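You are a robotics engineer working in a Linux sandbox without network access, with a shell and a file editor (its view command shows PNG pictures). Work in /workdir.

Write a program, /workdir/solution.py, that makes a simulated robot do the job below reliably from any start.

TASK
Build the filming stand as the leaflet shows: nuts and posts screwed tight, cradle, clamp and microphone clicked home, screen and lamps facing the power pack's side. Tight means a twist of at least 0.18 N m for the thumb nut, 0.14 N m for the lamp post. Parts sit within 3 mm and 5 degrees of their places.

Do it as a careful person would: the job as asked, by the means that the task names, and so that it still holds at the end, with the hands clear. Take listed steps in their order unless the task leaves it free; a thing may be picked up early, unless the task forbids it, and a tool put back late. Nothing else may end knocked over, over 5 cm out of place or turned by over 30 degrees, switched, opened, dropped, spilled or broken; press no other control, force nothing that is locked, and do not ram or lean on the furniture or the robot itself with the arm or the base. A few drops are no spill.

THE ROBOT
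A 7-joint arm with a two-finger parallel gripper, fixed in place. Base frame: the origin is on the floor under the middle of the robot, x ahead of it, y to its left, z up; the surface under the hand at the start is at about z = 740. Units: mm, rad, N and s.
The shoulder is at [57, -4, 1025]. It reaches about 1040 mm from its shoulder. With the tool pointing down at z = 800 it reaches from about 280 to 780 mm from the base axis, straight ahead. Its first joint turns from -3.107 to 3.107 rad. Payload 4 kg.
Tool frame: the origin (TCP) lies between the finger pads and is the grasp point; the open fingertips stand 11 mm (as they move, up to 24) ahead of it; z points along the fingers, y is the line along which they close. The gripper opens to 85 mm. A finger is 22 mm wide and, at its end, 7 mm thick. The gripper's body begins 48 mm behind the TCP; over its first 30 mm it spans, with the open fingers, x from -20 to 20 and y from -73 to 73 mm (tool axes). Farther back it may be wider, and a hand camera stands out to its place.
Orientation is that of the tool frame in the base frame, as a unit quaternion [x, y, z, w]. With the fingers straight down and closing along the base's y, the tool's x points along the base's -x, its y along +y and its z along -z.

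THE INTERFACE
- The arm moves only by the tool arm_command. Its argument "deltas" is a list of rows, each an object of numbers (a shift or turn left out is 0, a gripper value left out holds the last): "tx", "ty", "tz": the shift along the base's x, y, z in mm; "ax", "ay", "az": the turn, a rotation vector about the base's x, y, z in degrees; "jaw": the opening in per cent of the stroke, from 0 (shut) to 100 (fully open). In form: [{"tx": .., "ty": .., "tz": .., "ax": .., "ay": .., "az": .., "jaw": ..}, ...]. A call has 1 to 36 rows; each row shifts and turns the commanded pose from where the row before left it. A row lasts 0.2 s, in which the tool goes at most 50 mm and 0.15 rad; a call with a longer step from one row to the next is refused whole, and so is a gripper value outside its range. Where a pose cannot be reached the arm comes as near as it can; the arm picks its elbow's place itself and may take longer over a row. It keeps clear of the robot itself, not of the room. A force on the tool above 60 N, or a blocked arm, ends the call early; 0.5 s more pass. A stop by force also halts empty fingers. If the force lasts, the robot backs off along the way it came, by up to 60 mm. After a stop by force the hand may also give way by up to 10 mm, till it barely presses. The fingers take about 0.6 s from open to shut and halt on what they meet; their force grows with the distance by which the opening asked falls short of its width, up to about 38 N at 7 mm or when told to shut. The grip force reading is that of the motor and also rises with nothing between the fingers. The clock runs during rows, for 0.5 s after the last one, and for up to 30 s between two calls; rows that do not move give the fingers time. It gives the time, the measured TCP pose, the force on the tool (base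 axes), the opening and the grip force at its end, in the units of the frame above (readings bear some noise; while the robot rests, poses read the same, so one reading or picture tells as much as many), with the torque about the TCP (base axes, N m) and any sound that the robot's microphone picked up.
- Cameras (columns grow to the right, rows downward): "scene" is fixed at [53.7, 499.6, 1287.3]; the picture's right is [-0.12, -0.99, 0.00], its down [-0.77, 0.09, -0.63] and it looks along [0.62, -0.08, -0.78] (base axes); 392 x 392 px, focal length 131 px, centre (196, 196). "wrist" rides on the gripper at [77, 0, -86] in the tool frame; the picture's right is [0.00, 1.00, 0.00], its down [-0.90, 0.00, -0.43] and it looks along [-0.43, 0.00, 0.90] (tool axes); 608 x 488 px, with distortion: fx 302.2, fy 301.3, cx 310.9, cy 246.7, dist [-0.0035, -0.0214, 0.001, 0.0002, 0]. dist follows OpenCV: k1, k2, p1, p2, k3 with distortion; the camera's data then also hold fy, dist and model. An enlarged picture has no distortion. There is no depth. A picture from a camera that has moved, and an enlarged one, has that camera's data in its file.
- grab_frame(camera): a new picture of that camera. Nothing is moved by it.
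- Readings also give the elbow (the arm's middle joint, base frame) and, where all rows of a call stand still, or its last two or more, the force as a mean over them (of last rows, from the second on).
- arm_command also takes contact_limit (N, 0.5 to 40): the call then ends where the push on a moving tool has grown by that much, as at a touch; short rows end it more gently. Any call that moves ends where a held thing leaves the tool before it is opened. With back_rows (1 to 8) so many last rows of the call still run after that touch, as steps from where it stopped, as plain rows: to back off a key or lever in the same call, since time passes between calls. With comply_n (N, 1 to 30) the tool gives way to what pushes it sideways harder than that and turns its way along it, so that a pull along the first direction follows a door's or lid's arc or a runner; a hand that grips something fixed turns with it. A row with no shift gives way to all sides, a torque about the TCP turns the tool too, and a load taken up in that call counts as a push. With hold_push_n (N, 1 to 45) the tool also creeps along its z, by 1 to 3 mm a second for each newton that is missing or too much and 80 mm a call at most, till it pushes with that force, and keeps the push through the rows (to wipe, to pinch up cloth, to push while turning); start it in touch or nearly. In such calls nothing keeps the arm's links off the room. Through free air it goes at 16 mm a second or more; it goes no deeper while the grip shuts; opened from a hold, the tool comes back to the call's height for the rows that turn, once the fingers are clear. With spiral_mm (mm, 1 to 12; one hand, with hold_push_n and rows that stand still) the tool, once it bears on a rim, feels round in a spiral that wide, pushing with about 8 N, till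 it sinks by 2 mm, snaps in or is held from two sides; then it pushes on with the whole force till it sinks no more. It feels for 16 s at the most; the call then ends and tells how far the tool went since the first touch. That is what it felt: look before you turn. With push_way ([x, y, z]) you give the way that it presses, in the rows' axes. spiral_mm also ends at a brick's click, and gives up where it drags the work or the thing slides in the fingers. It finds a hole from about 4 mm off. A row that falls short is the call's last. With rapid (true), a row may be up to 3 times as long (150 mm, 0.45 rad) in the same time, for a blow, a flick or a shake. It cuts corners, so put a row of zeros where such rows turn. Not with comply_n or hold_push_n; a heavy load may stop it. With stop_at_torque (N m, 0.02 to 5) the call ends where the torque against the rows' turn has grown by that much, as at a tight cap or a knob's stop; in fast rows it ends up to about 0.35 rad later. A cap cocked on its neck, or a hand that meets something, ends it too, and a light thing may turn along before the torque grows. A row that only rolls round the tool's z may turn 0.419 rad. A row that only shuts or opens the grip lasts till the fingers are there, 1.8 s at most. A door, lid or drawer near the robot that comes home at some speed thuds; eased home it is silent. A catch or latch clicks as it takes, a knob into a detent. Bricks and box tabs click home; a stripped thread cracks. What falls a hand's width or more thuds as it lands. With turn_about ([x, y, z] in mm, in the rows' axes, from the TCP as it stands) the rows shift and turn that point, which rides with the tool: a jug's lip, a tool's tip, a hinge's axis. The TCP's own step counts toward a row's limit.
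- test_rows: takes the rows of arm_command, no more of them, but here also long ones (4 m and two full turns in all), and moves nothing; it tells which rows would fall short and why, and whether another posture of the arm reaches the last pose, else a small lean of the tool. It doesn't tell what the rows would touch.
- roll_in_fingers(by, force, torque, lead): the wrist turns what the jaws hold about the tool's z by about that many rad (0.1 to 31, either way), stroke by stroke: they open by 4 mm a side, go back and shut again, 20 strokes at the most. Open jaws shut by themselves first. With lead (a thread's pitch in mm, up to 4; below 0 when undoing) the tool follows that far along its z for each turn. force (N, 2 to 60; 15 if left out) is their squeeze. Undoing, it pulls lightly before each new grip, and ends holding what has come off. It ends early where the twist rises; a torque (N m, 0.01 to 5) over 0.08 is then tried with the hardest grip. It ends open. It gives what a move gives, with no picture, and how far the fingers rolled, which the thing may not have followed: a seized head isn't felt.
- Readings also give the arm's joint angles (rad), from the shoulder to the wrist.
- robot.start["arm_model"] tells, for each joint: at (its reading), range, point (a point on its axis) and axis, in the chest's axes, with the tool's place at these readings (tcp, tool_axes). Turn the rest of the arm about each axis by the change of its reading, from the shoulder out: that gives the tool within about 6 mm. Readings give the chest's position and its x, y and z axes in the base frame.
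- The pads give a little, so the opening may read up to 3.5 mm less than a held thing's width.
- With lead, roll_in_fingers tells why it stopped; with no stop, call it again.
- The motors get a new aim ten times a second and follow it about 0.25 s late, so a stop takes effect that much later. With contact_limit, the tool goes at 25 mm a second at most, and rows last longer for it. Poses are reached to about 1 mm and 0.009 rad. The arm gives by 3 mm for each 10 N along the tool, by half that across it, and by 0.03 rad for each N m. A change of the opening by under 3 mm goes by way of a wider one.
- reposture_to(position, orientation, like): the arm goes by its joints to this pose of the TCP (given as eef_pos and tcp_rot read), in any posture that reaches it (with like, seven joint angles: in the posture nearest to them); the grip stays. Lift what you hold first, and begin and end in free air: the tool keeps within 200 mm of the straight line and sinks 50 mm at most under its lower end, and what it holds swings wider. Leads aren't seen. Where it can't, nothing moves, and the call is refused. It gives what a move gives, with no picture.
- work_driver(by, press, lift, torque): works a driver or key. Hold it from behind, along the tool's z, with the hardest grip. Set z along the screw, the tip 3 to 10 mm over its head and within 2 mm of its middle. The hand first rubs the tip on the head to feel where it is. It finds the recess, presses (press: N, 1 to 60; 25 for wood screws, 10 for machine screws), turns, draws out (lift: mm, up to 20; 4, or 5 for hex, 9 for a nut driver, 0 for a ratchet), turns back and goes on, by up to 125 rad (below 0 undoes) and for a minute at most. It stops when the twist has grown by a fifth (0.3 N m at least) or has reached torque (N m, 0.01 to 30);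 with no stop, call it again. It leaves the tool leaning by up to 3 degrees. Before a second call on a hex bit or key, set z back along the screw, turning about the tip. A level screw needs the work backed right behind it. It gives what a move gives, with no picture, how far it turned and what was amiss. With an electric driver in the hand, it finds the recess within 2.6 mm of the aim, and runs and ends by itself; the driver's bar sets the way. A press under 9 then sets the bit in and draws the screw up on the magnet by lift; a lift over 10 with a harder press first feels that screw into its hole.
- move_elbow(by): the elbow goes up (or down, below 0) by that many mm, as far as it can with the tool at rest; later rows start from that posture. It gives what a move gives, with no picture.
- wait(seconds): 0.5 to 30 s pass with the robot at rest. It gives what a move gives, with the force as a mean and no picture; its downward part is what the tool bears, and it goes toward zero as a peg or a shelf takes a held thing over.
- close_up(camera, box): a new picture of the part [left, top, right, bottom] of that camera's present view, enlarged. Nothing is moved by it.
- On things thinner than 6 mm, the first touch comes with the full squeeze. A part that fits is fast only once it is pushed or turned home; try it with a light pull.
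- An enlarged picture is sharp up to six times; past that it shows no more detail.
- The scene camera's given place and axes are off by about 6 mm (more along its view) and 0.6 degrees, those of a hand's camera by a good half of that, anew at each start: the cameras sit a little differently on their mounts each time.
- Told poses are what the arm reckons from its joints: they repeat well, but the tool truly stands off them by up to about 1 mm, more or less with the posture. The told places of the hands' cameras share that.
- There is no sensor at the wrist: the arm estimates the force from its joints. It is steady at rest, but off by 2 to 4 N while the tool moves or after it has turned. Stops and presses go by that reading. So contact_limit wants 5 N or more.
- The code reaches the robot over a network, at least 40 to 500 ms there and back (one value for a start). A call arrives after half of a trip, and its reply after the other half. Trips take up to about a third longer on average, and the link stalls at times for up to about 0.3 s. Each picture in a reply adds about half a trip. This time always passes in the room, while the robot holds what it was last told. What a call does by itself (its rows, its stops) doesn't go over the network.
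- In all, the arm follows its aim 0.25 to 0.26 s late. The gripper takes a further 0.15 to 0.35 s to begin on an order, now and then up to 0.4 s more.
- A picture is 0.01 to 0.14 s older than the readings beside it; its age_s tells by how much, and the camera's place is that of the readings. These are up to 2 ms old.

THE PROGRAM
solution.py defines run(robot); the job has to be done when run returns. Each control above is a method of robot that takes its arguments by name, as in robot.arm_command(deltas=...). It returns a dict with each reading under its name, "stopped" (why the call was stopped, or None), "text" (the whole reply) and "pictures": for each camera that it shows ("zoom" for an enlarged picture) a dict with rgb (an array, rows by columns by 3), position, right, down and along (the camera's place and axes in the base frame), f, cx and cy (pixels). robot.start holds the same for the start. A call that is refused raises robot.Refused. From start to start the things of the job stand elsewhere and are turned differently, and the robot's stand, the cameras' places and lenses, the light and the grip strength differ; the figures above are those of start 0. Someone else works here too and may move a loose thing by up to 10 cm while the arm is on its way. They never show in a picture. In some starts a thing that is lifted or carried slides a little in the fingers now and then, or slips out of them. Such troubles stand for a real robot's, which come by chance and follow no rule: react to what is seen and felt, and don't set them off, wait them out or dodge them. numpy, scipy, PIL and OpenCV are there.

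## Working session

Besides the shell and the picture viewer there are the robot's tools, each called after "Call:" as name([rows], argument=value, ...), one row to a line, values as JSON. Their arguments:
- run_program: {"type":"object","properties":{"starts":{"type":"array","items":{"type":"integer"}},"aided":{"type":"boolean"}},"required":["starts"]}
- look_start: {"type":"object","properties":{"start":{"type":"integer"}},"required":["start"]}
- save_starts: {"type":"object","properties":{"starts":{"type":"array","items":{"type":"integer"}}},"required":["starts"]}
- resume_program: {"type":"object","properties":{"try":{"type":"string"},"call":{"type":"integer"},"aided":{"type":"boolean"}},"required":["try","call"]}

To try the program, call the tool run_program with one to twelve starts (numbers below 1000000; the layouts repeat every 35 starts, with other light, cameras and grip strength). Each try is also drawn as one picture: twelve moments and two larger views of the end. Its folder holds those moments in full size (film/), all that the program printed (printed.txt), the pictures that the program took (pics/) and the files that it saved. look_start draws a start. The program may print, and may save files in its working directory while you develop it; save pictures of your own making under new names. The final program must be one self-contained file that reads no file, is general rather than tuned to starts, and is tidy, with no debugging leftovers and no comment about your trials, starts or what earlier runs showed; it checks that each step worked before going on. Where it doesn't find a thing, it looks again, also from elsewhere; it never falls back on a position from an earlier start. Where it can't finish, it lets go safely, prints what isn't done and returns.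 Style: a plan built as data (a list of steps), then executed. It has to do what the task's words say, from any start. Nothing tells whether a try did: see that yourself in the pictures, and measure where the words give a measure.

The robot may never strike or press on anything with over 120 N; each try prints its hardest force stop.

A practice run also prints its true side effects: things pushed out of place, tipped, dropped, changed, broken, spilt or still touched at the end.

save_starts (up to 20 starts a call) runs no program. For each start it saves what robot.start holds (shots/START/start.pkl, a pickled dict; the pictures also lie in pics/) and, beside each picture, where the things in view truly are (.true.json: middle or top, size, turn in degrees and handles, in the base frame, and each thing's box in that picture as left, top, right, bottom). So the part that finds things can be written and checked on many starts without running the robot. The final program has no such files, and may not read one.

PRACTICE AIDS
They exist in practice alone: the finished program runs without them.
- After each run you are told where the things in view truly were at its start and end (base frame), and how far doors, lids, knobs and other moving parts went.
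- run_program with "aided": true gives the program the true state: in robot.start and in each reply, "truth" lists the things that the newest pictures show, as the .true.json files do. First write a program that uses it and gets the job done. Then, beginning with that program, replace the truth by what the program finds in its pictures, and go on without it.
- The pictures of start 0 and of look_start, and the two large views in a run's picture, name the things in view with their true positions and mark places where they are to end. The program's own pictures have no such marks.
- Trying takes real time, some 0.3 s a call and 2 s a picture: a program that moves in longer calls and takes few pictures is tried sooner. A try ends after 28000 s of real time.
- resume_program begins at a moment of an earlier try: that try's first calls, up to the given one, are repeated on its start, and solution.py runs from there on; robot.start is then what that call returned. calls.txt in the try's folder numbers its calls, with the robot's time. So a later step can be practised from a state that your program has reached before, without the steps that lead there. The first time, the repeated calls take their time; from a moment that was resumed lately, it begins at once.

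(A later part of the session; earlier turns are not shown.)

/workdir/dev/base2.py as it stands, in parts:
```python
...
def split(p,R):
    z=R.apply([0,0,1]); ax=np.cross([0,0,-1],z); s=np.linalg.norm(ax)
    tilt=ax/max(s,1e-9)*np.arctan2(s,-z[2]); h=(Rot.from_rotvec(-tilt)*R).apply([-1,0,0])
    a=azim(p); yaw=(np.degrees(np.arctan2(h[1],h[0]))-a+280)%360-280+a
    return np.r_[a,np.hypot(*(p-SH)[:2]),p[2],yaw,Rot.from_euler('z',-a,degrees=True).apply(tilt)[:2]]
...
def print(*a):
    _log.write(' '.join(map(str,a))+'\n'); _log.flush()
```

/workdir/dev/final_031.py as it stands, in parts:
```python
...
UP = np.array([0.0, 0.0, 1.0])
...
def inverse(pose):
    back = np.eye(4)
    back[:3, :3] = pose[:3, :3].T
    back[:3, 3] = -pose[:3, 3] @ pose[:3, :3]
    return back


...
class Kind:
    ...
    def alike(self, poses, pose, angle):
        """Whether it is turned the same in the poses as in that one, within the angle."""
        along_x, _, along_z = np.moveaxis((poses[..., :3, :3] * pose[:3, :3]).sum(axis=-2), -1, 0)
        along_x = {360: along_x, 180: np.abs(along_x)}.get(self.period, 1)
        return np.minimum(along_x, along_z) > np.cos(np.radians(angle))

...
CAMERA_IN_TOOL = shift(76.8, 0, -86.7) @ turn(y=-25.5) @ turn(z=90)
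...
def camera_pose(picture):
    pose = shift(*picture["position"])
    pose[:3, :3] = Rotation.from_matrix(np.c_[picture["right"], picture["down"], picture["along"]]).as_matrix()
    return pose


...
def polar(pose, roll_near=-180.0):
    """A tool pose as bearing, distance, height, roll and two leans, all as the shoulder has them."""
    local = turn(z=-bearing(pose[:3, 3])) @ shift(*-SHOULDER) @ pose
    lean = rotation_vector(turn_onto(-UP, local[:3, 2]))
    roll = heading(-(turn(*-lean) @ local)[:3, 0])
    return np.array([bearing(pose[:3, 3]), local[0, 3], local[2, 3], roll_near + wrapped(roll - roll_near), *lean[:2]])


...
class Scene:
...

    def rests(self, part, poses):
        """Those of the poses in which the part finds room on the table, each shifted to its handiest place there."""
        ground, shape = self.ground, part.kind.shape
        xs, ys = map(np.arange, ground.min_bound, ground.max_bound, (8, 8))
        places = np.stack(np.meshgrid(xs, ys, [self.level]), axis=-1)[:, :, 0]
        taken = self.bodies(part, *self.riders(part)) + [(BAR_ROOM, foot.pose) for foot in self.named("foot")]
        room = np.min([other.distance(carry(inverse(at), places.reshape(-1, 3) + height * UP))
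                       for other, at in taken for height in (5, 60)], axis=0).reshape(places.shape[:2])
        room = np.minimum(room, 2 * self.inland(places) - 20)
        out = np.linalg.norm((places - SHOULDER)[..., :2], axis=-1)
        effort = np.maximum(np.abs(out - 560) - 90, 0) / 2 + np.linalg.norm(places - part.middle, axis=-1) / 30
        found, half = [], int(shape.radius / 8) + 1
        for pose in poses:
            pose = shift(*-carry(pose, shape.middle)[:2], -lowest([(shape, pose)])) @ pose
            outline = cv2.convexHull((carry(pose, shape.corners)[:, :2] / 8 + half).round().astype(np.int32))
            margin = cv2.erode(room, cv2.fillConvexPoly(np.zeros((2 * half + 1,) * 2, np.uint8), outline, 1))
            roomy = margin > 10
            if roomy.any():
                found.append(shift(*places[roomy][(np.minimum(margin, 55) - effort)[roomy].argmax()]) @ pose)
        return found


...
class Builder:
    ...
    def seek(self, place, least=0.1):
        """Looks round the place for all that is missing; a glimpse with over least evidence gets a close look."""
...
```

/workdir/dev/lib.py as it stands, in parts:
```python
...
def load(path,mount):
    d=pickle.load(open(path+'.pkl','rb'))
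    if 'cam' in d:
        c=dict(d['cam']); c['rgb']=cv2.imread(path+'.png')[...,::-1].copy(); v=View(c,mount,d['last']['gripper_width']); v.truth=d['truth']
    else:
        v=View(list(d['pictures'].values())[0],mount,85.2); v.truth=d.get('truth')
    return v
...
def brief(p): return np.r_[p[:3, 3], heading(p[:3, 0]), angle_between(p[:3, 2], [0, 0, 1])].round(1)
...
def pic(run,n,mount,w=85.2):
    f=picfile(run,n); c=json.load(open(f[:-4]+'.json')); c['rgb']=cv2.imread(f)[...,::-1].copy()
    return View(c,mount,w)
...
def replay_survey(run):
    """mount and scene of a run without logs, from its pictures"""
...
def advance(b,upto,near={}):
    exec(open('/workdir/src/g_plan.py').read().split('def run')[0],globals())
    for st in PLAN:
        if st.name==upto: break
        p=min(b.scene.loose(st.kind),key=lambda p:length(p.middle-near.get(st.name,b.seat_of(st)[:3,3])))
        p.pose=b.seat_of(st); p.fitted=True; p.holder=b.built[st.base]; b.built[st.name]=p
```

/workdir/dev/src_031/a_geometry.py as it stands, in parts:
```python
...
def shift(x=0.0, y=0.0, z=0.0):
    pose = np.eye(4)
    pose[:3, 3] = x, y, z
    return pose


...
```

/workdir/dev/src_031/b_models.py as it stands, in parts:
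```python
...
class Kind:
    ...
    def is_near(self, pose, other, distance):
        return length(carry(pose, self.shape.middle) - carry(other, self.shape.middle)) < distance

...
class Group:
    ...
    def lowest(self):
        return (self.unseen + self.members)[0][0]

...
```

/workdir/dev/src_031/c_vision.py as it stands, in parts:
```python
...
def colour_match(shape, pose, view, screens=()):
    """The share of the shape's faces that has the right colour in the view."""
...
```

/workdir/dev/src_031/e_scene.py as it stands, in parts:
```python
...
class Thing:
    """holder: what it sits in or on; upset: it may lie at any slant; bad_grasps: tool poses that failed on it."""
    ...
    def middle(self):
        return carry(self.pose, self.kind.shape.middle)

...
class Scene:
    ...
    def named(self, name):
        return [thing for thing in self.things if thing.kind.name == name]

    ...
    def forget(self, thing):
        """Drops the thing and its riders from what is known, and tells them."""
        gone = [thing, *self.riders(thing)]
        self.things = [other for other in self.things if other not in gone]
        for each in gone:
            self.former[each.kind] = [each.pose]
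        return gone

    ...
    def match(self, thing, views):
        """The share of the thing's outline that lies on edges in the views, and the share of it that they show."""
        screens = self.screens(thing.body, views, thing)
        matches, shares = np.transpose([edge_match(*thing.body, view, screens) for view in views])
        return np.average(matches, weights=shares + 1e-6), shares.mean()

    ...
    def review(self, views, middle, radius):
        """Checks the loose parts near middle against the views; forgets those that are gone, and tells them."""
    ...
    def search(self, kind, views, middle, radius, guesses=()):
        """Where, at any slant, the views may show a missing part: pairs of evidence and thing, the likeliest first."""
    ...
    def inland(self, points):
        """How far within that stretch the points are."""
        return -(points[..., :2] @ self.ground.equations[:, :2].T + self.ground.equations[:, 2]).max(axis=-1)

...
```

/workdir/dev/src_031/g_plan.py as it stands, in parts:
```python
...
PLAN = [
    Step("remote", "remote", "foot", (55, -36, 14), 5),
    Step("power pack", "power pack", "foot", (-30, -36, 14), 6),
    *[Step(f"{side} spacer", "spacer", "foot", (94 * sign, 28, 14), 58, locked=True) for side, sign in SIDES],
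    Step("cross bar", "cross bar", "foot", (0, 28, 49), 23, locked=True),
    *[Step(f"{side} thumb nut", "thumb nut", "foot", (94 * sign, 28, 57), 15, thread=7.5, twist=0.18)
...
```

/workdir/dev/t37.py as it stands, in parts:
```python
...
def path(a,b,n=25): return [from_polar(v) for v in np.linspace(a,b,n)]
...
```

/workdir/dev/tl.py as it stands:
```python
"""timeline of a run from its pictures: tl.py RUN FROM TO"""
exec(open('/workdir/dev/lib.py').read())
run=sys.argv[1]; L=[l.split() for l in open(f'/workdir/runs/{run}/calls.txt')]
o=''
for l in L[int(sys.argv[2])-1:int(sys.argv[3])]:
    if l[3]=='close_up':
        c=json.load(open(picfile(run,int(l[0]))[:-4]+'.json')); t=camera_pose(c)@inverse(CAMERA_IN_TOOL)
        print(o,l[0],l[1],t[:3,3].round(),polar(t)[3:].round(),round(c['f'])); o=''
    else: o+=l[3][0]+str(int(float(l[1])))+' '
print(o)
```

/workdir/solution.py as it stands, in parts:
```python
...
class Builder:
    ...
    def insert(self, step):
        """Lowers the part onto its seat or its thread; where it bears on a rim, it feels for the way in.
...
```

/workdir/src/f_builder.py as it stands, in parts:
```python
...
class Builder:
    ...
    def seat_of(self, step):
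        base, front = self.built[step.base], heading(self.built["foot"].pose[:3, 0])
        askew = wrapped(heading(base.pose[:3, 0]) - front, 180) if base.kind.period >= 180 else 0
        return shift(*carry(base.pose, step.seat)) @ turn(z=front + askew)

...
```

```bash
cd /workdir; cat dev/t43.py; sed -n 60,100p dev/lib.py; sed -n 1786,1821p solution.py; timeout 60 python3 dev/tl.py 031_start256 1 40; sed -n 2062,2081p solution.py; sed -n 1175,1184p solution.py; sed -n 1567,1603p solution.py
```

```text
exec(open('/workdir/dev/lib.py').read())
def log(*a): pass
run='030_start248'; b=replay_survey(run); print('mount',difference(b.mount.pose,np.eye(4)),'foot',brief(b.built['foot'].pose)); advance(b,'left filter')
sc=b.scene; lamp=b.built['right lamp']; nom=lamp.pose; print('nominal',brief(nom),lamp.middle)
ims=[]
for ns,w in (((337,339),85.2),((387,389),2),((379,),2),((395,397),2),((428,430),2)):
    V=[pic(run,n,b.mount,w) for n in ns]; lamp.pose=nom
    for v in V:
        if w<5: v.fingers.append((FILTER,shift(*v.tool[:3,3])@turn(z=heading(v.tool[:3,0]))@shift(z=-72)))
    f0=b.built['foot'].pose; m=sc.measure(b.built['foot'],V,2,0,spin=.1); print(ns,'foot',difference(b.built['foot'].pose,f0),round(m,2)); sc.place(b.built['foot'],f0); lamp.pose=nom
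    m0=sc.match(lamp,V)
    for kw in (dict(reach=1.2,slide=.5,spin=1),dict(reach=3,spin=3),dict(reach=3,spin=3,rise=3,tilt=2)):
        lamp.pose=nom; m=sc.measure(lamp,V,least=0,**kw); print('   ',kw,difference(inverse(nom)@lamp.pose,np.eye(4)),round(m0[0],2),round(m,2))
        if kw['reach']<2 and ns[0]!=428: ims.append(draw(V[-1],[lamp.body]+([V[-1].fingers[-1]] if w<5 else []),1.4,False))
tile(ims,2)
    sh,dy,dz=NAMES[t['name']]
    return shift(*t['centre'][:2],t['foot_top_z'][0]+dz)@turn(z=t['yaw'])@shift(y=dy)
def log(*a): pass
def brief(p): return np.r_[p[:3, 3], heading(p[:3, 0]), angle_between(p[:3, 2], [0, 0, 1])].round(1)
def picfile(run,n):
    calls=[int(l.split()[0]) for l in open(f'/workdir/runs/{run}/calls.txt') if 'close_up' in l]
    F=sorted(glob.glob(f'/workdir/runs/{run}/pics/*_zoom.png'),key=lambda f:int(os.path.basename(f).split('_')[0]))
    return F[calls[-len(F):].index(n)]
def pic(run,n,mount,w=85.2):
    f=picfile(run,n); c=json.load(open(f[:-4]+'.json')); c['rgb']=cv2.imread(f)[...,::-1].copy()
    return View(c,mount,w)
def topview(sc,c,r=160,S=480,extra=(),mark=None):
    im=np.full((S,S,3),255,np.uint8); L=[]
    for sh,p,col in [(*t.body,(0,0,255) if t is mark else (0,0,0)) for t in sc.things]+[(*b,(0,160,0)) for b in extra]:
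        for s in sh.solids: P=carry(p,s.corners); L.append((P[:,2].max(),P,col))
    for z,P,col in sorted(L,key=lambda x:x[0]):
        q=cv2.convexHull((np.c_[c[1]-P[:,1],c[0]-P[:,0]]*S/2/r+S/2).astype(np.int32)); o=im.copy(); g=int(max(60,240-(z-740)*1.3))
        cv2.fillConvexPoly(o,q,(g,g,g)); im=cv2.addWeighted(o,.4,im,.6,0); cv2.polylines(im,[q],True,col,1,cv2.LINE_AA)
    return im
def state_of(run,n=None):
    S=pickle.load(open(f'/workdir/runs/{run}/states.pkl','rb')); d=S[max(k for k in S if n is None or k<=n)]
    b=Builder.__new__(Builder); b.scene=sc=Scene(); sc.level=d['level']; sc.front=d.get('front',0); b.held=None
    T=sc.things=[Thing(KINDS[n],p,None,f) for n,p,h,f in d['things']]
    for t,x in zip(T,d['things']): t.holder=None if x[2] is None else T[x[2]]
    b.built={k:T[i] for k,i in d['built'].items()}; sc.note_ground()
    if 'ground' in d: sc.ground=ConvexHull(d['ground'])
    b.mount=Mount(); b.mount.pose=d['mount']; return b
def snap(*a): return ''
def replay_survey(run):
    """mount and scene of a run without logs, from its pictures"""
    cache=f'/tmp/replay_{run}.pkl'
    b=Builder.__new__(Builder); b.scene=Scene(); b.built={}; b.held=None; b.mount=Mount()
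    if not os.path.exists(cache):
        calls=iter([int(l.split()[0]) for l in open(f'/workdir/runs/{run}/calls.txt') if 'close_up' in l])
        class FA:
            mount=b.mount
            def picture(s,*a): return pic(run,next(calls),b.mount)
        b.arm=FA(); b.look_at=lambda *a: b.arm.picture()
        while not b.scene.things:
            v=b.arm.picture(); b.scene.scan([alone("foot")],[v],carry(v.tool,[0,0,310]),260)
        foot=b.scene.things[0]; assert b.calibrate_on(foot); foot.fitted=True; b.built['foot']=foot; b.survey(); T=b.scene.things
    def find_foot(self):
        for place in self.work_places():
            if 280 < length((place - SHOULDER)[:2]) < 800:
                self.scene.scan([alone("foot")], [self.look_at(place, 310, -70)], place, 260)
                for foot in self.scene.named("foot"):
                    if self.calibrate_on(foot):
                        self.built["foot"] = foot
                        foot.fitted = True
                        return
                    self.scene.forget(foot)
        raise Trouble("the foot is nowhere to be seen")

    def calibrate_on(self, foot):
        """Learns how the camera sits, from the finger pads and from the foot seen all round."""
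        arm, views, sightings = self.arm, [], []
        for roll in (-80, -180, -280):
            views.append(self.look_at(foot.pose[:3, 3], 190, roll))
            if roll != -180:
                view = arm.picture(np.vstack([carry(pose, PAD.corners) for _, pose in views[-1].fingers]))
                links = [(LINKS, pose) for _, pose in view.fingers]
                sightings += [(PAD, pose, [view], (0.1, 0.1, 0.2, 0, 0, 0), links) for _, pose in view.fingers]
        trials = []
        for rise in (0, -7, 7, -14, 14):
            arm.mount.pose, pose = np.eye(4), shift(z=rise) @ foot.pose
            for reach, spread, pads in ((8, 0, []), (8, 0, []), (4, 3, sightings), (2, 3, sightings)):
                pose = calibrate(arm.mount, [(FOOT, pose, views, (8, 8, spread, 0, 0, 3), ()), *pads], reach)[0]
            pad_hits = [Trace(view, PAD, at, 0.8, links).hits().mean() for _, at, (view,), _, links in sightings]
            match = min(np.mean([edge_match(FOOT, pose, view)[0] for view in views]), np.mean(pad_hits))
            trials.append((match, arm.mount.pose, pose))
        match, arm.mount.pose, foot.pose = max(trials, key=lambda trial: trial[0])
        if match < 0.5:
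            arm.mount.pose = np.eye(4)
            return False
        self.scene.level, self.scene.front = foot.pose[2, 3], heading(foot.pose[:3, 0])
        return True

a7 a9  3 9.1 [ 542.   19. 1050.] [-80.  -0.  -0.] 401
a14  5 14.2 [523.  46. 929.] [-80.   0.   0.] 401
 6 14.3 [523.  45. 929.] [-80.   0.   0.] 447
a18  8 18.1 [523.  45. 931.] [-180.   -0.    0.] 401
a21  10 21.9 [523.  46. 931.] [-280.    0.    0.] 401
 11 22.0 [523.  46. 931.] [-280.    0.    0.] 447
a30  13 30.9 [ 411.  400. 1039.] [-340.   -0.   -0.] 401
a33  15 33.3 [ 413.  160. 1040.] [-340.   -0.   -0.] 401
a35  17 35.8 [ 412.  -79. 1039.] [-340.    0.    0.] 401
a38  19 38.3 [ 411. -320. 1039.] [-340.   -0.    0.] 401
a40  21 40.7 [ 648. -308. 1038.] [-340.    0.   -5.] 401
a43  23 43.1 [ 670.  -80. 1039.] [-340.   -0.   -0.] 401
a45  25 45.7 [ 672.  161. 1039.] [-340.    0.    0.] 401
a48  27 48.1 [ 630.  371. 1035.] [-340.   -0.  -10.] 401
a83  29 83.5 [ 339. -209.  918.] [-340.    0.   -0.] 401
a89  31 89.9 [ 340. -210.  812.] [-186.   -0.    0.] 1495
a92  33 92.7 [ 339. -209.  772.] [-186.   -0.    0.] 1410
a94 a96 a99  37 99.3 [484. -15. 846.] [-163.    0.   -0.] 774
a102  39 102.2 [485. -15. 797.] [-163.    0.   -0.] 882
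a103 
    def take(self, step):
        """Takes a part in a grasp that suits its seat, unless it is there already, and tells it.

        One that is too far or has toppled is set down anew first.
        """
        kind = KINDS[step.kind]
        for _ in range(6):
            part, views = self.find(kind, [(kind.shape, self.seat_of(step))])
            if not step.fast and self.is_seated(step, part, 2):
                return part
            seats = [self.seat_of(step) @ twin for twin in kind.twins]
            rise = step.depth if part.on_stand else 15 if part.holder else 0.5
            direct = fitting_grasp(self.scene, part, seats, rise)
            if direct:
                self.close_on(part, direct, views)
                return part
            self.rearrange(part, seats, rise, views)
        raise Trouble(f"the {kind.name} can't be brought into a good grasp")

    def make_room(self, step):
class Thing:
    """holder: what it sits in or on; upset: it may lie at any slant; bad_grasps: tool poses that failed on it."""
    kind: Kind
    pose: np.ndarray
    holder: object = None
    fitted: bool = False
    upset: bool = False
    bad_grasps: list = field(default_factory=list)

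    @property
def choose_grasp(scene, part, goals, leans, rise, direct):
    """The best grasp that is free both where the part is and at one of the goals, or None.

    The part has to go up by rise before it can go aside, out from under what overhangs it.
    """
    pile = [part, *scene.riders(part)]
    own = [thing.body for thing in pile]
    all_others, others = (sorted(scene.bodies(*pile, apart), key=lambda body: gap(own, [body], 60))
                          for apart in (None, part.holder))
    ways = [[up * UP, up * UP + aside, HEADROOM + aside] for aside in ASIDES for up in {rise, max(rise, 8)}]
    ways = [way for way in ways if passes(own, way, others)]
    grips = [grip for grip in part.kind.grips if ways and (grip.cost < MAKESHIFT or not direct)]
    floor = lowest(own) if not part.holder and scene.level < lowest(own) < scene.level + 3 else scene.level
    best, least = None, np.inf
    for cost, grip, pose in grasp_poses(part, grips, leans, floor, np.array(goals)):
        if cost >= least:
            break
        hold = inverse(part.pose) @ pose
        if not (is_clear(hand(pose, grip.width), all_others) and is_clear(hand(pose, grip.width + 7), others)
                and is_clear(hand(part.pose @ squared(hold, grip), grip.width + 5), own, 1.5)):
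            continue
        tightness, spare = min((2 * (12 - gap(hand(pose, grip.width + spare), others, 12)) + (20 - spare) / 2, spare)
                               for spare in (7, 20))
        if cost + tightness >= least:
            continue
        opening = min(grip.width + spare, FULL_OPENING)
        goal = choose_goal(scene, squared(hold, grip), grip, np.array(goals), all_others)
        standoff = None if goal is None else access(pose, opening, others)
        for up, aside, away in ways if standoff else ():
            total = cost + tightness + length(aside - up) / 2
            if (total < least and reachable(shift(*aside[:2], 20) @ pose, 729)
                    and passes(hand(pose, grip.width), [up, aside, away], others)):
                way_out = [up, aside, aside + 18 * UP] if length(aside - up) else [(rise + 18) * UP]
                best, least = Grasp(grip, hold, opening, standoff, way_out, part.pose, goal, direct), total
    return best
```

```bash
cd /workdir; sed -n 100,125p dev/lib.py; cat > dev/t45.py <<'E'
exec(open('/workdir/dev/lib.py').read())
run='031_start256'; b=replay_survey(run); advance(b,'phone'); sc=b.scene
print([(t.kind.name,t.middle.round().tolist()) for t in sc.things if not t.fitted])
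ph=sc.named('phone')[0]; origin=ph.pose; kind=ph.kind
st=[s for s in PLAN if s.name=='phone'][0]; goal=b.seat_of(st)
sc.place(ph,shift(z=15)@origin); sc.forget(ph); sc.former[kind]+=[origin,goal,shift(z=20)@goal]
V=[pic(run,n,b.mount) for n in (611,613,615)]
place=np.array([*ph.middle[:2],sc.level+20])
print('gone',sc.review(V,place,200))
t=time.time(); F=sc.search(kind,V,place,230,sc.former[kind]); print(time.time()-t)
for e,p in F[:14]: print(round(e,3),p.middle.round(),brief(p.pose),p.holder and p.holder.kind.name,np.round(sc.match(p,V),2),sc.inland(p.middle).round())
print('near origin')
for e,p in F:
    if kind.is_near(p.pose,origin,25): print(round(e,3),p.middle.round(),brief(p.pose),p.holder and p.holder.kind.name,np.round(sc.match(p,V),2))
for ns,p in (((617,619,621),F[0][1]),((642,644,646),F[0][1]),((594,596),Thing(kind,origin))):
    W=[pic(run,n,b.mount) for n in ns]
    for e,q in sc.search(kind,W,p.middle,25,[p.pose])[:2]: print(ns,round(e,3),q.middle.round(),brief(q.pose),np.round(sc.match(q,W),2),round(lowest([q.body]),1),sc.inland(q.middle).round(),[round(colour_match(kind.shape,q.pose,v,[]),2) for v in W])
E
timeout 200 python3 dev/t45.py
```

```text
        foot=b.scene.things[0]; assert b.calibrate_on(foot); foot.fitted=True; b.built['foot']=foot; b.survey(); T=b.scene.things
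        pickle.dump((b.mount.pose,b.scene.level,b.scene.front,[(t.kind.name,t.pose,T.index(t.holder) if t.holder in T else None,t.fitted) for t in T]),open(cache,'wb'))
    b.mount.pose,b.scene.level,b.scene.front,L=pickle.load(open(cache,'rb'))
    T=b.scene.things=[Thing(KINDS[n],p,None,f) for n,p,h,f in L]
    for t,x in zip(T,L): t.holder=None if x[2] is None else T[x[2]]
    b.built={'foot':T[0]}; b.scene.note_ground(); return b
def advance(b,upto,near={}):
    exec(open('/workdir/src/g_plan.py').read().split('def run')[0],globals())
    for st in PLAN:
        if st.name==upto: break
        p=min(b.scene.loose(st.kind),key=lambda p:length(p.middle-near.get(st.name,b.seat_of(st)[:3,3])))
        p.pose=b.seat_of(st); p.fitted=True; p.holder=b.built[st.base]; b.built[st.name]=p
[('leaflet', [814.0, 48.0, 873.0]), ('bar rest', [640.0, 42.0, 745.0]), ('microphone block', [475.0, 289.0, 746.0]), ('microphone', [475.0, 289.0, 769.0]), ('phone block', [651.0, 297.0, 750.0]), ('phone', [651.0, 297.0, 774.0]), ('filter block', [717.0, -269.0, 750.0]), ('cradle block', [572.0, 270.0, 746.0]), ('windscreen', [711.0, 401.0, 755.0]), ('clamp', [638.0, 452.0, 751.0])]
gone []
38.83281469345093
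0.594 [675. 507. 781.] [674.7 522.8 756.7 179.7  32.6] None [0.8  0.96] -50.0
0.594 [674. 507. 781.] [674.7 522.8 756.7 179.7  32.6] None [0.8  0.96] -50.0
0.594 [674. 507. 781.] [674.6 522.8 756.7 179.7  32.6] None [0.8  0.96] -50.0
0.592 [676. 507. 780.] [ 675.8  522.9  756.5 -179.8   32.6] None [0.81 0.95] -51.0
0.591 [676. 507. 780.] [ 675.7  522.9  756.5 -179.8   32.6] None [0.8  0.95] -51.0
0.58 [674. 508. 781.] [673.7 492.1 804.7 179.5 147.4] None [0.83 0.95] -50.0
0.568 [675. 507. 780.] [673.7 492.3 804.4  -1.2 147.4] None [0.8  0.93] -50.0
0.568 [675. 507. 780.] [673.7 492.3 804.4  -1.1 147.4] None [0.8  0.93] -50.0
0.568 [675. 507. 780.] [674.5 492.3 804.5  -0.9 147.4] None [0.8  0.93] -50.0
0.568 [675. 507. 781.] [674.4 492.2 804.5  -0.3 147.4] None [0.79 0.93] -50.0
0.566 [674. 507. 781.] [674.4 522.6 757.   -0.4  32.6] None [0.77 0.96] -50.0
0.486 [675. 507. 781.] [674.7 522.5 756.5  -0.3  32.6] None [0.7  0.96] -50.0
0.485 [675. 507. 781.] [674.4 491.9 804.3 179.7 147.4] None [0.73 0.95] -50.0
0.443 [672. 500. 787.] [674.4 517.9 765.2 177.3  38.7] None [0.64 0.97] -42.0
near origin
0.271 [646. 299. 776.] [642.8 299.3 747.9 -90.3   6.8] phone block [0.72 0.99]
0.226 [652. 298. 775.] [653.7 297.7 746.4 -90.8   4.3] phone block [0.7  0.79]
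0.226 [652. 298. 775.] [653.6 297.6 746.4 -90.8   4.3] phone block [0.7  0.79]
0.226 [652. 298. 775.] [653.7 297.7 746.4 -90.8   4.3] phone block [0.7  0.79]
0.226 [652. 298. 775.] [653.7 297.6 746.4 -90.8   4.3] phone block [0.7  0.79]
0.226 [652. 298. 775.] [653.7 297.6 746.4 -90.8   4.3] phone block [0.7  0.79]
0.226 [652. 298. 775.] [653.6 297.7 746.4 -90.8   4.3] phone block [0.7  0.79]
0.226 [652. 298. 775.] [653.7 297.6 746.4 -90.8   4.3] phone block [0.7  0.79]
0.159 [648. 295. 774.] [646.5 291.3 745.5 -92.8   8.1] phone block [0.59 0.81]
0.154 [650. 298. 777.] [642.8 297.5 749.  -90.7  14.1] phone block [0.59 0.99]
0.132 [647. 295. 782.] [645.1 285.7 754.9 -96.3  19.5] phone block [0.55 0.87]
0.067 [646. 295. 778.] [634.8 294.7 751.4 -90.6  22.4] phone block [0.39 1.  ]
0.063 [648. 298. 775.] [649.5 298.1 803.4 -90.7 177.3] None [0.73 0.73]
0.052 [652. 298. 775.] [649.5 298.2 803.3  89.2 175.9] None [0.74 0.75]
-0.053 [653. 300. 766.] [653.5 305.4 738.4 -87.3  11.1] phone block [0.5  0.69]
-0.12 [644. 298. 784.] [644.9 311.1 758.5 -92.4  27.9] None [0.48 0.91]
-0.143 [643. 300. 790.] [644.4 279.6 770.2 -94.9  45.9] None [0.53 0.87]
-0.165 [643. 294. 783.] [641.5 279.4 807.8  87.7 149.8] None [0.48 0.83]
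-0.214 [644. 295. 775.] [646.4 283.1 749.3  82.5  24.3] phone block [0.5  0.78]
-0.218 [659. 296. 766.] [669.2 289.2 740.8 -88.9  25.9] None [0.53 0.85]
-0.227 [656. 299. 753.] [664.8 299.2 726.4 -90.9  18.5] phone block [0.64 0.7 ]
-0.277 [647. 296. 779.] [640.8 310.4 802.8  90.  147.4] None [0.48 0.82]
-0.295 [643. 312. 786.] [641.7 332.3 805.1  84.2 132.8] None [0.51 0.83]
-0.299 [652. 296. 764.] [644.4 302.3 790.6  85.9 160.1] None [0.54 0.66]
-0.305 [647. 306. 769.] [643.1 296.3 795.3  94.3 159.5] None [0.5  0.62]
-0.305 [654. 300. 763.] [660.8 306.4 736.6  87.4  19.3] phone block [0.54 0.75]
-0.306 [646. 295. 770.] [642.9 284.7 795.9  94.5 158.1] None [0.52 0.63]
-0.356 [650. 304. 780.] [651.6 284.1 759.4  95.5  43.6] None [0.44 0.8 ]
-0.413 [656. 278. 761.] [657.3 286.7 734.3 -85.4  17.5] phone block [0.4  0.71]
-0.433 [643. 286. 783.] [642.7 309.5 766.  -95.   54.4] None [0.45 0.8 ]
-0.78 [650. 281. 768.] [651.4 256.9 783.7 -90.8 123.6] None [0.43 0.7 ]
(617, 619, 621) 0.204 [674. 509. 759.] [673.6 506.7 731.1   0.2   3.7] [0.54 1.  ] 730.4 -51.0 [1.0, 1.0, 1.0]
(617, 619, 621) 0.204 [674. 509. 759.] [673.6 506.7 731.1   0.2   3.7] [0.54 1.  ] 730.4 -51.0 [1.0, 1.0, 1.0]
(642, 644, 646) 0.289 [674. 504. 763.] [674.2 501.7 791.4  -0.1 175.8] [0.56 1.  ] 734.4 -46.0 [1.0, 1.0, 1.0]
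(642, 644, 646) 0.286 [674. 504. 763.] [674.2 505.8 734.7 179.9   4.2] [0.55 1.  ] 734.4 -46.0 [1.0, 1.0, 1.0]
(594, 596) 0.451 [649. 297. 773.] [647.4 297.3 744.3 -90.3   3.1] [0.84 0.77] 743.7 85.0 [1.0, 1.0]
(594, 596) 0.451 [649. 297. 773.] [647.4 297.3 744.3 -90.3   3.2] [0.84 0.77] 743.7 85.0 [1.0, 1.0]
```

```bash
cd /workdir; cmp solution.py dev/final_031.py && cmp solution.py runs/031_start256/solution.py && echo "solution.py is the version that ran"; grep -n "inland" solution.py; grep -n "for evidence, part in scene.search" src/*.py; grep -n "leash" src/*.py
```

```text
solution.py is the version that ran
1403:            if not known and self.inland(carry(pose, shape.middle)) > -kind.leash:
1450:    def inland(self, points):
1462:        room = np.minimum(room, 2 * self.inland(places) - 20)
1658:        room = min(gap(moved([offset, offset + 40 * UP]), others, 35), scene.inland(part.middle + offset) + 25)
src/f_builder.py:383:                    for evidence, part in scene.search(kind, views, place + height * UP, 230, scene.former[kind]):
src/b_models.py:87:    leash: how far from the job's things it is looked for; phones that are not the job's lie farther out.
src/b_models.py:96:    leash: float = np.inf
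src/b_models.py:182:    Kind("phone", PHONE, 360, two_faced=True, leash=55, grips=(
src/e_scene.py:241:            if not known and self.inland(carry(pose, shape.middle)) > -kind.leash:
```

```bash
cd /workdir; python3 - <<'E'
s=open('dev/final_031.py').read()
old="""                    for evidence, part in scene.search(kind, views, place + height * UP, 230, scene.former[kind]):
"""
new="""                    glimpses = scene.search(kind, views, place + height * UP, 230, scene.former[kind])
                    for evidence, part in sorted(glimpses, key=lambda item: scene.is_far_out(item[1])):
"""
assert s.count(old)==1; s=s.replace(old,new)
old="""    def rests(self, part, poses):
"""
new='''    def is_far_out(self, part):
        """Whether the part is so far off that stretch that it may well be a look-alike."""
        return bool(self.inland(part.middle) < -part.kind.leash / 2)

'''+old
assert s.count(old)==1; s=s.replace(old,new)
open('dev/final_032.py','w').write(s)
E
cat > dev/t46.py <<'E'
exec(open('/workdir/dev/lib.py').read())
exec(open('/workdir/dev/final_032.py').read())
R='031_start256'; b=replay_survey(R); advance(b,'phone'); sc=b.scene
name=sys.argv[1]
ph=sc.named(name)[0]; origin=ph.pose; kind=ph.kind
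sc.place(ph,shift(z=15)@origin); sc.forget(ph); sc.former[kind]+=[origin]
far=iter([611,613,615]); b.look_at=lambda *a: pic(R,next(far),b.mount)
def look_round(p):
    print(name,'close look at',p.middle.round(),flush=True)
    return [pic(R,n,b.mount) for n in ((592,594,596) if p.middle[1]<400 else (617,619,621))]
b.look_round=look_round
b.seek(ph.middle)
print(name,'found',[(p.middle.round(),brief(p.pose),p.holder and p.holder.kind.name) for p in sc.named(name)])
E
export OMP_NUM_THREADS=1 OPENBLAS_NUM_THREADS=1
(timeout 170 python3 dev/t46.py phone > /tmp/a.txt 2>&1 &  timeout 170 python3 dev/t46.py clamp > /tmp/b.txt 2>&1; wait); cat /tmp/a.txt /tmp/b.txt
cat > dev/t47.py <<'E'
exec(open('/workdir/dev/lib.py').read())
for s in [246,248,*range(252,262)]:
    R=f'031_start{s}'; L=[l.split() for l in open(f'/workdir/runs/{R}/calls.txt') if 'close_up' in l]
    F=sorted(glob.glob(f'/workdir/runs/{R}/pics/*_zoom.json'),key=lambda f:int(os.path.basename(f).split('_')[0])); L=L[-len(F):]
    T=[camera_pose(json.load(open(f)))@inverse(CAMERA_IN_TOOL) for f in F]; r=np.array([polar(t)[3] for t in T]+[0]*5)
    ev=[]
    for i in range(len(T)-1):
        if abs(r[i:i+2]-[-120,-240]).max()<2 and T[i][2,3]>1000:
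            ev.append((int(L[i][0]),'SLIP' if abs(r[i+2:i+5]-[-60,-180,-300]).max()<2 else 'look'))
    print(s,'last',L[-1][0],ev)
E
timeout 60 python3 dev/t47.py
```

```text
phone close look at [665. 485. 799.]
phone found [(array([679., 515., 764.]), array([679.6, 520.9, 735.8,  -0.1,  13.1]), None)]
clamp close look at [638. 451. 754.]
clamp found [(array([637., 452., 753.]), array([637. , 451.9, 749.1, 174.2,   0. ]), None)]
246 last 747 [(145, 'SLIP'), (186, 'look'), (536, 'SLIP'), (720, 'look')]
248 last 565 [(75, 'look'), (543, 'look')]
252 last 591 [(569, 'look')]
253 last 618 [(600, 'look')]
254 last 582 [(73, 'SLIP'), (555, 'look')]
255 last 611 [(592, 'look')]
256 last 956 [(297, 'SLIP'), (389, 'SLIP'), (607, 'SLIP'), (663, 'look'), (706, 'look'), (749, 'look'), (793, 'look'), (837, 'look'), (880, 'look'), (924, 'look')]
257 last 633 [(335, 'SLIP'), (610, 'look')]
258 last 666 [(51, 'look'), (171, 'SLIP'), (643, 'look')]
259 last 580 [(380, 'SLIP'), (558, 'look')]
260 last 549 [(525, 'look')]
261 last 551 [(53, 'look'), (533, 'look')]
```

```bash
cd /workdir; python3 - <<'E'
s=open('dev/final_032.py').read()
old=s[s.index("    def is_far_out(self, part):"):s.index("    def rests(self, part, poses):")]
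new='''    def is_doubtful(self, part):
        """Whether the part is of a kind that has look-alikes off that stretch, and lies off it."""
        return bool(np.isfinite(part.kind.leash) and self.inland(part.middle) < 0)

'''
s=s.replace(old,new).replace("scene.is_far_out(","scene.is_doubtful(")
open('dev/final_032.py','w').write(s)
t=open('dev/t46.py').read()
t=t.replace("sc.place(ph,shift(z=15)@origin); sc.forget(ph); sc.former[kind]+=[origin]","goal=b.seat_of([s for s in PLAN if s.name==name][0]); sc.place(ph,shift(z=float(sys.argv[2]))@origin); sc.forget(ph); sc.former[kind]+=[origin,goal,shift(z=20)@goal][:int(sys.argv[3])]")
open('dev/t46.py','w').write(t)
E
export OMP_NUM_THREADS=1 OPENBLAS_NUM_THREADS=1; nproc
(timeout 200 python3 dev/t46.py phone 15 1 > /tmp/a.txt 2>&1 & timeout 200 python3 dev/t46.py phone 33 3 > /tmp/c.txt 2>&1 & timeout 200 python3 dev/t46.py phone 4 3 > /tmp/d.txt 2>&1 &  timeout 200 python3 dev/t46.py clamp 15 1 > /tmp/b.txt 2>&1; wait); cat /tmp/a.txt /tmp/c.txt /tmp/d.txt /tmp/b.txt; diff dev/final_031.py dev/final_032.py
```

```text
1
phone close look at [646. 299. 776.]
phone found [(array([650., 297., 774.]), array([647.6, 297.1, 745.9, -90.2,   3.8]), 'phone block')]
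phone close look at [652. 298. 775.]
phone found [(array([650., 297., 774.]), array([647.6, 297.1, 745.9, -90.2,   3.8]), 'phone block')]
phone close look at [646. 299. 776.]
phone found [(array([650., 297., 774.]), array([647.6, 297.1, 745.9, -90.2,   3.8]), 'phone block')]
clamp close look at [638. 451. 754.]
clamp found [(array([637., 452., 753.]), array([637. , 451.9, 749.1, 174.2,   0. ]), None)]
1453a1454,1457
>     def is_doubtful(self, part):
>         """Whether the part is of a kind that has look-alikes off that stretch, and lies off it."""
>         return bool(np.isfinite(part.kind.leash) and self.inland(part.middle) < 0)
> 
1849c1853,1854
<                     for evidence, part in scene.search(kind, views, place + height * UP, 230, scene.former[kind]):
---
>                     glimpses = scene.search(kind, views, place + height * UP, 230, scene.former[kind])
>                     for evidence, part in sorted(glimpses, key=lambda item: scene.is_doubtful(item[1])):
```

```bash
cd /workdir; for r in 011 012 019 022 025 026; do d=$(ls -d runs/${r}_*); echo "$d calls=$(wc -l < $d/calls.txt) begin=$(stat -c %y $d/solution.py | cut -c12-19) end=$(stat -c %z $d/film.png | cut -c12-19) $(stat -c %y $d | cut -c12-19)"; done; for d in runs/031_*; do echo "$d $(stat -c %z $d/solution.py | cut -c12-19) $(stat -c %z $d/film.png | cut -c12-19)"; done
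```

```text
runs/011_start7 calls=246 begin=23:29:51 end=23:41:40 23:41:40
runs/012_start7 calls=281 begin=23:42:39 end=23:55:10 23:55:10
runs/019_start107 calls=731 begin=06:07:16 end=06:44:25 06:44:25
runs/022_start196 calls=456 begin=09:23:05 end=09:49:26 09:49:26
runs/025_start167 calls=702 begin=10:11:44 end=10:57:47 10:57:47
runs/026_start196 calls=431 begin=10:58:37 end=11:26:07 11:26:07
runs/031_start246 19:33:38 20:31:50
runs/031_start248 19:33:39 20:18:36
runs/031_start252 19:33:13 20:22:54
runs/031_start253 19:33:38 20:23:10
runs/031_start254 19:34:05 20:21:19
runs/031_start255 19:33:13 20:21:33
runs/031_start256 19:33:13 20:44:58
runs/031_start257 19:33:39 20:27:39
runs/031_start258 19:34:07 20:26:14
runs/031_start259 19:33:13 20:25:25
runs/031_start260 19:34:07 20:17:44
runs/031_start261 19:34:02 20:17:40
```

```bash
cd /workdir; cp dev/final_032.py solution.py; cd /tmp && python3 -c "
import sys; sys.path.insert(0,'/workdir'); import solution; print(len(solution.PLAN),'steps; run:',callable(solution.run))"; cd /workdir; diff runs/031_start261/solution.py solution.py; awk 'length>120' solution.py | wc -l; grep -nE "open\(|truth|imwrite|pickle|print\(" solution.py
```

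```text
18 steps; run: True
1453a1454,1457
>     def is_doubtful(self, part):
>         """Whether the part is of a kind that has look-alikes off that stretch, and lies off it."""
>         return bool(np.isfinite(part.kind.leash) and self.inland(part.middle) < 0)
> 
1849c1853,1854
<                     for evidence, part in scene.search(kind, views, place + height * UP, 230, scene.former[kind]):
---
>                     glimpses = scene.search(kind, views, place + height * UP, 230, scene.former[kind])
>                     for evidence, part in sorted(glimpses, key=lambda item: scene.is_doubtful(item[1])):
0
2372:        print(f"Not done: {', '.join(step.name for step in builder.undone)} ({trouble})")
```

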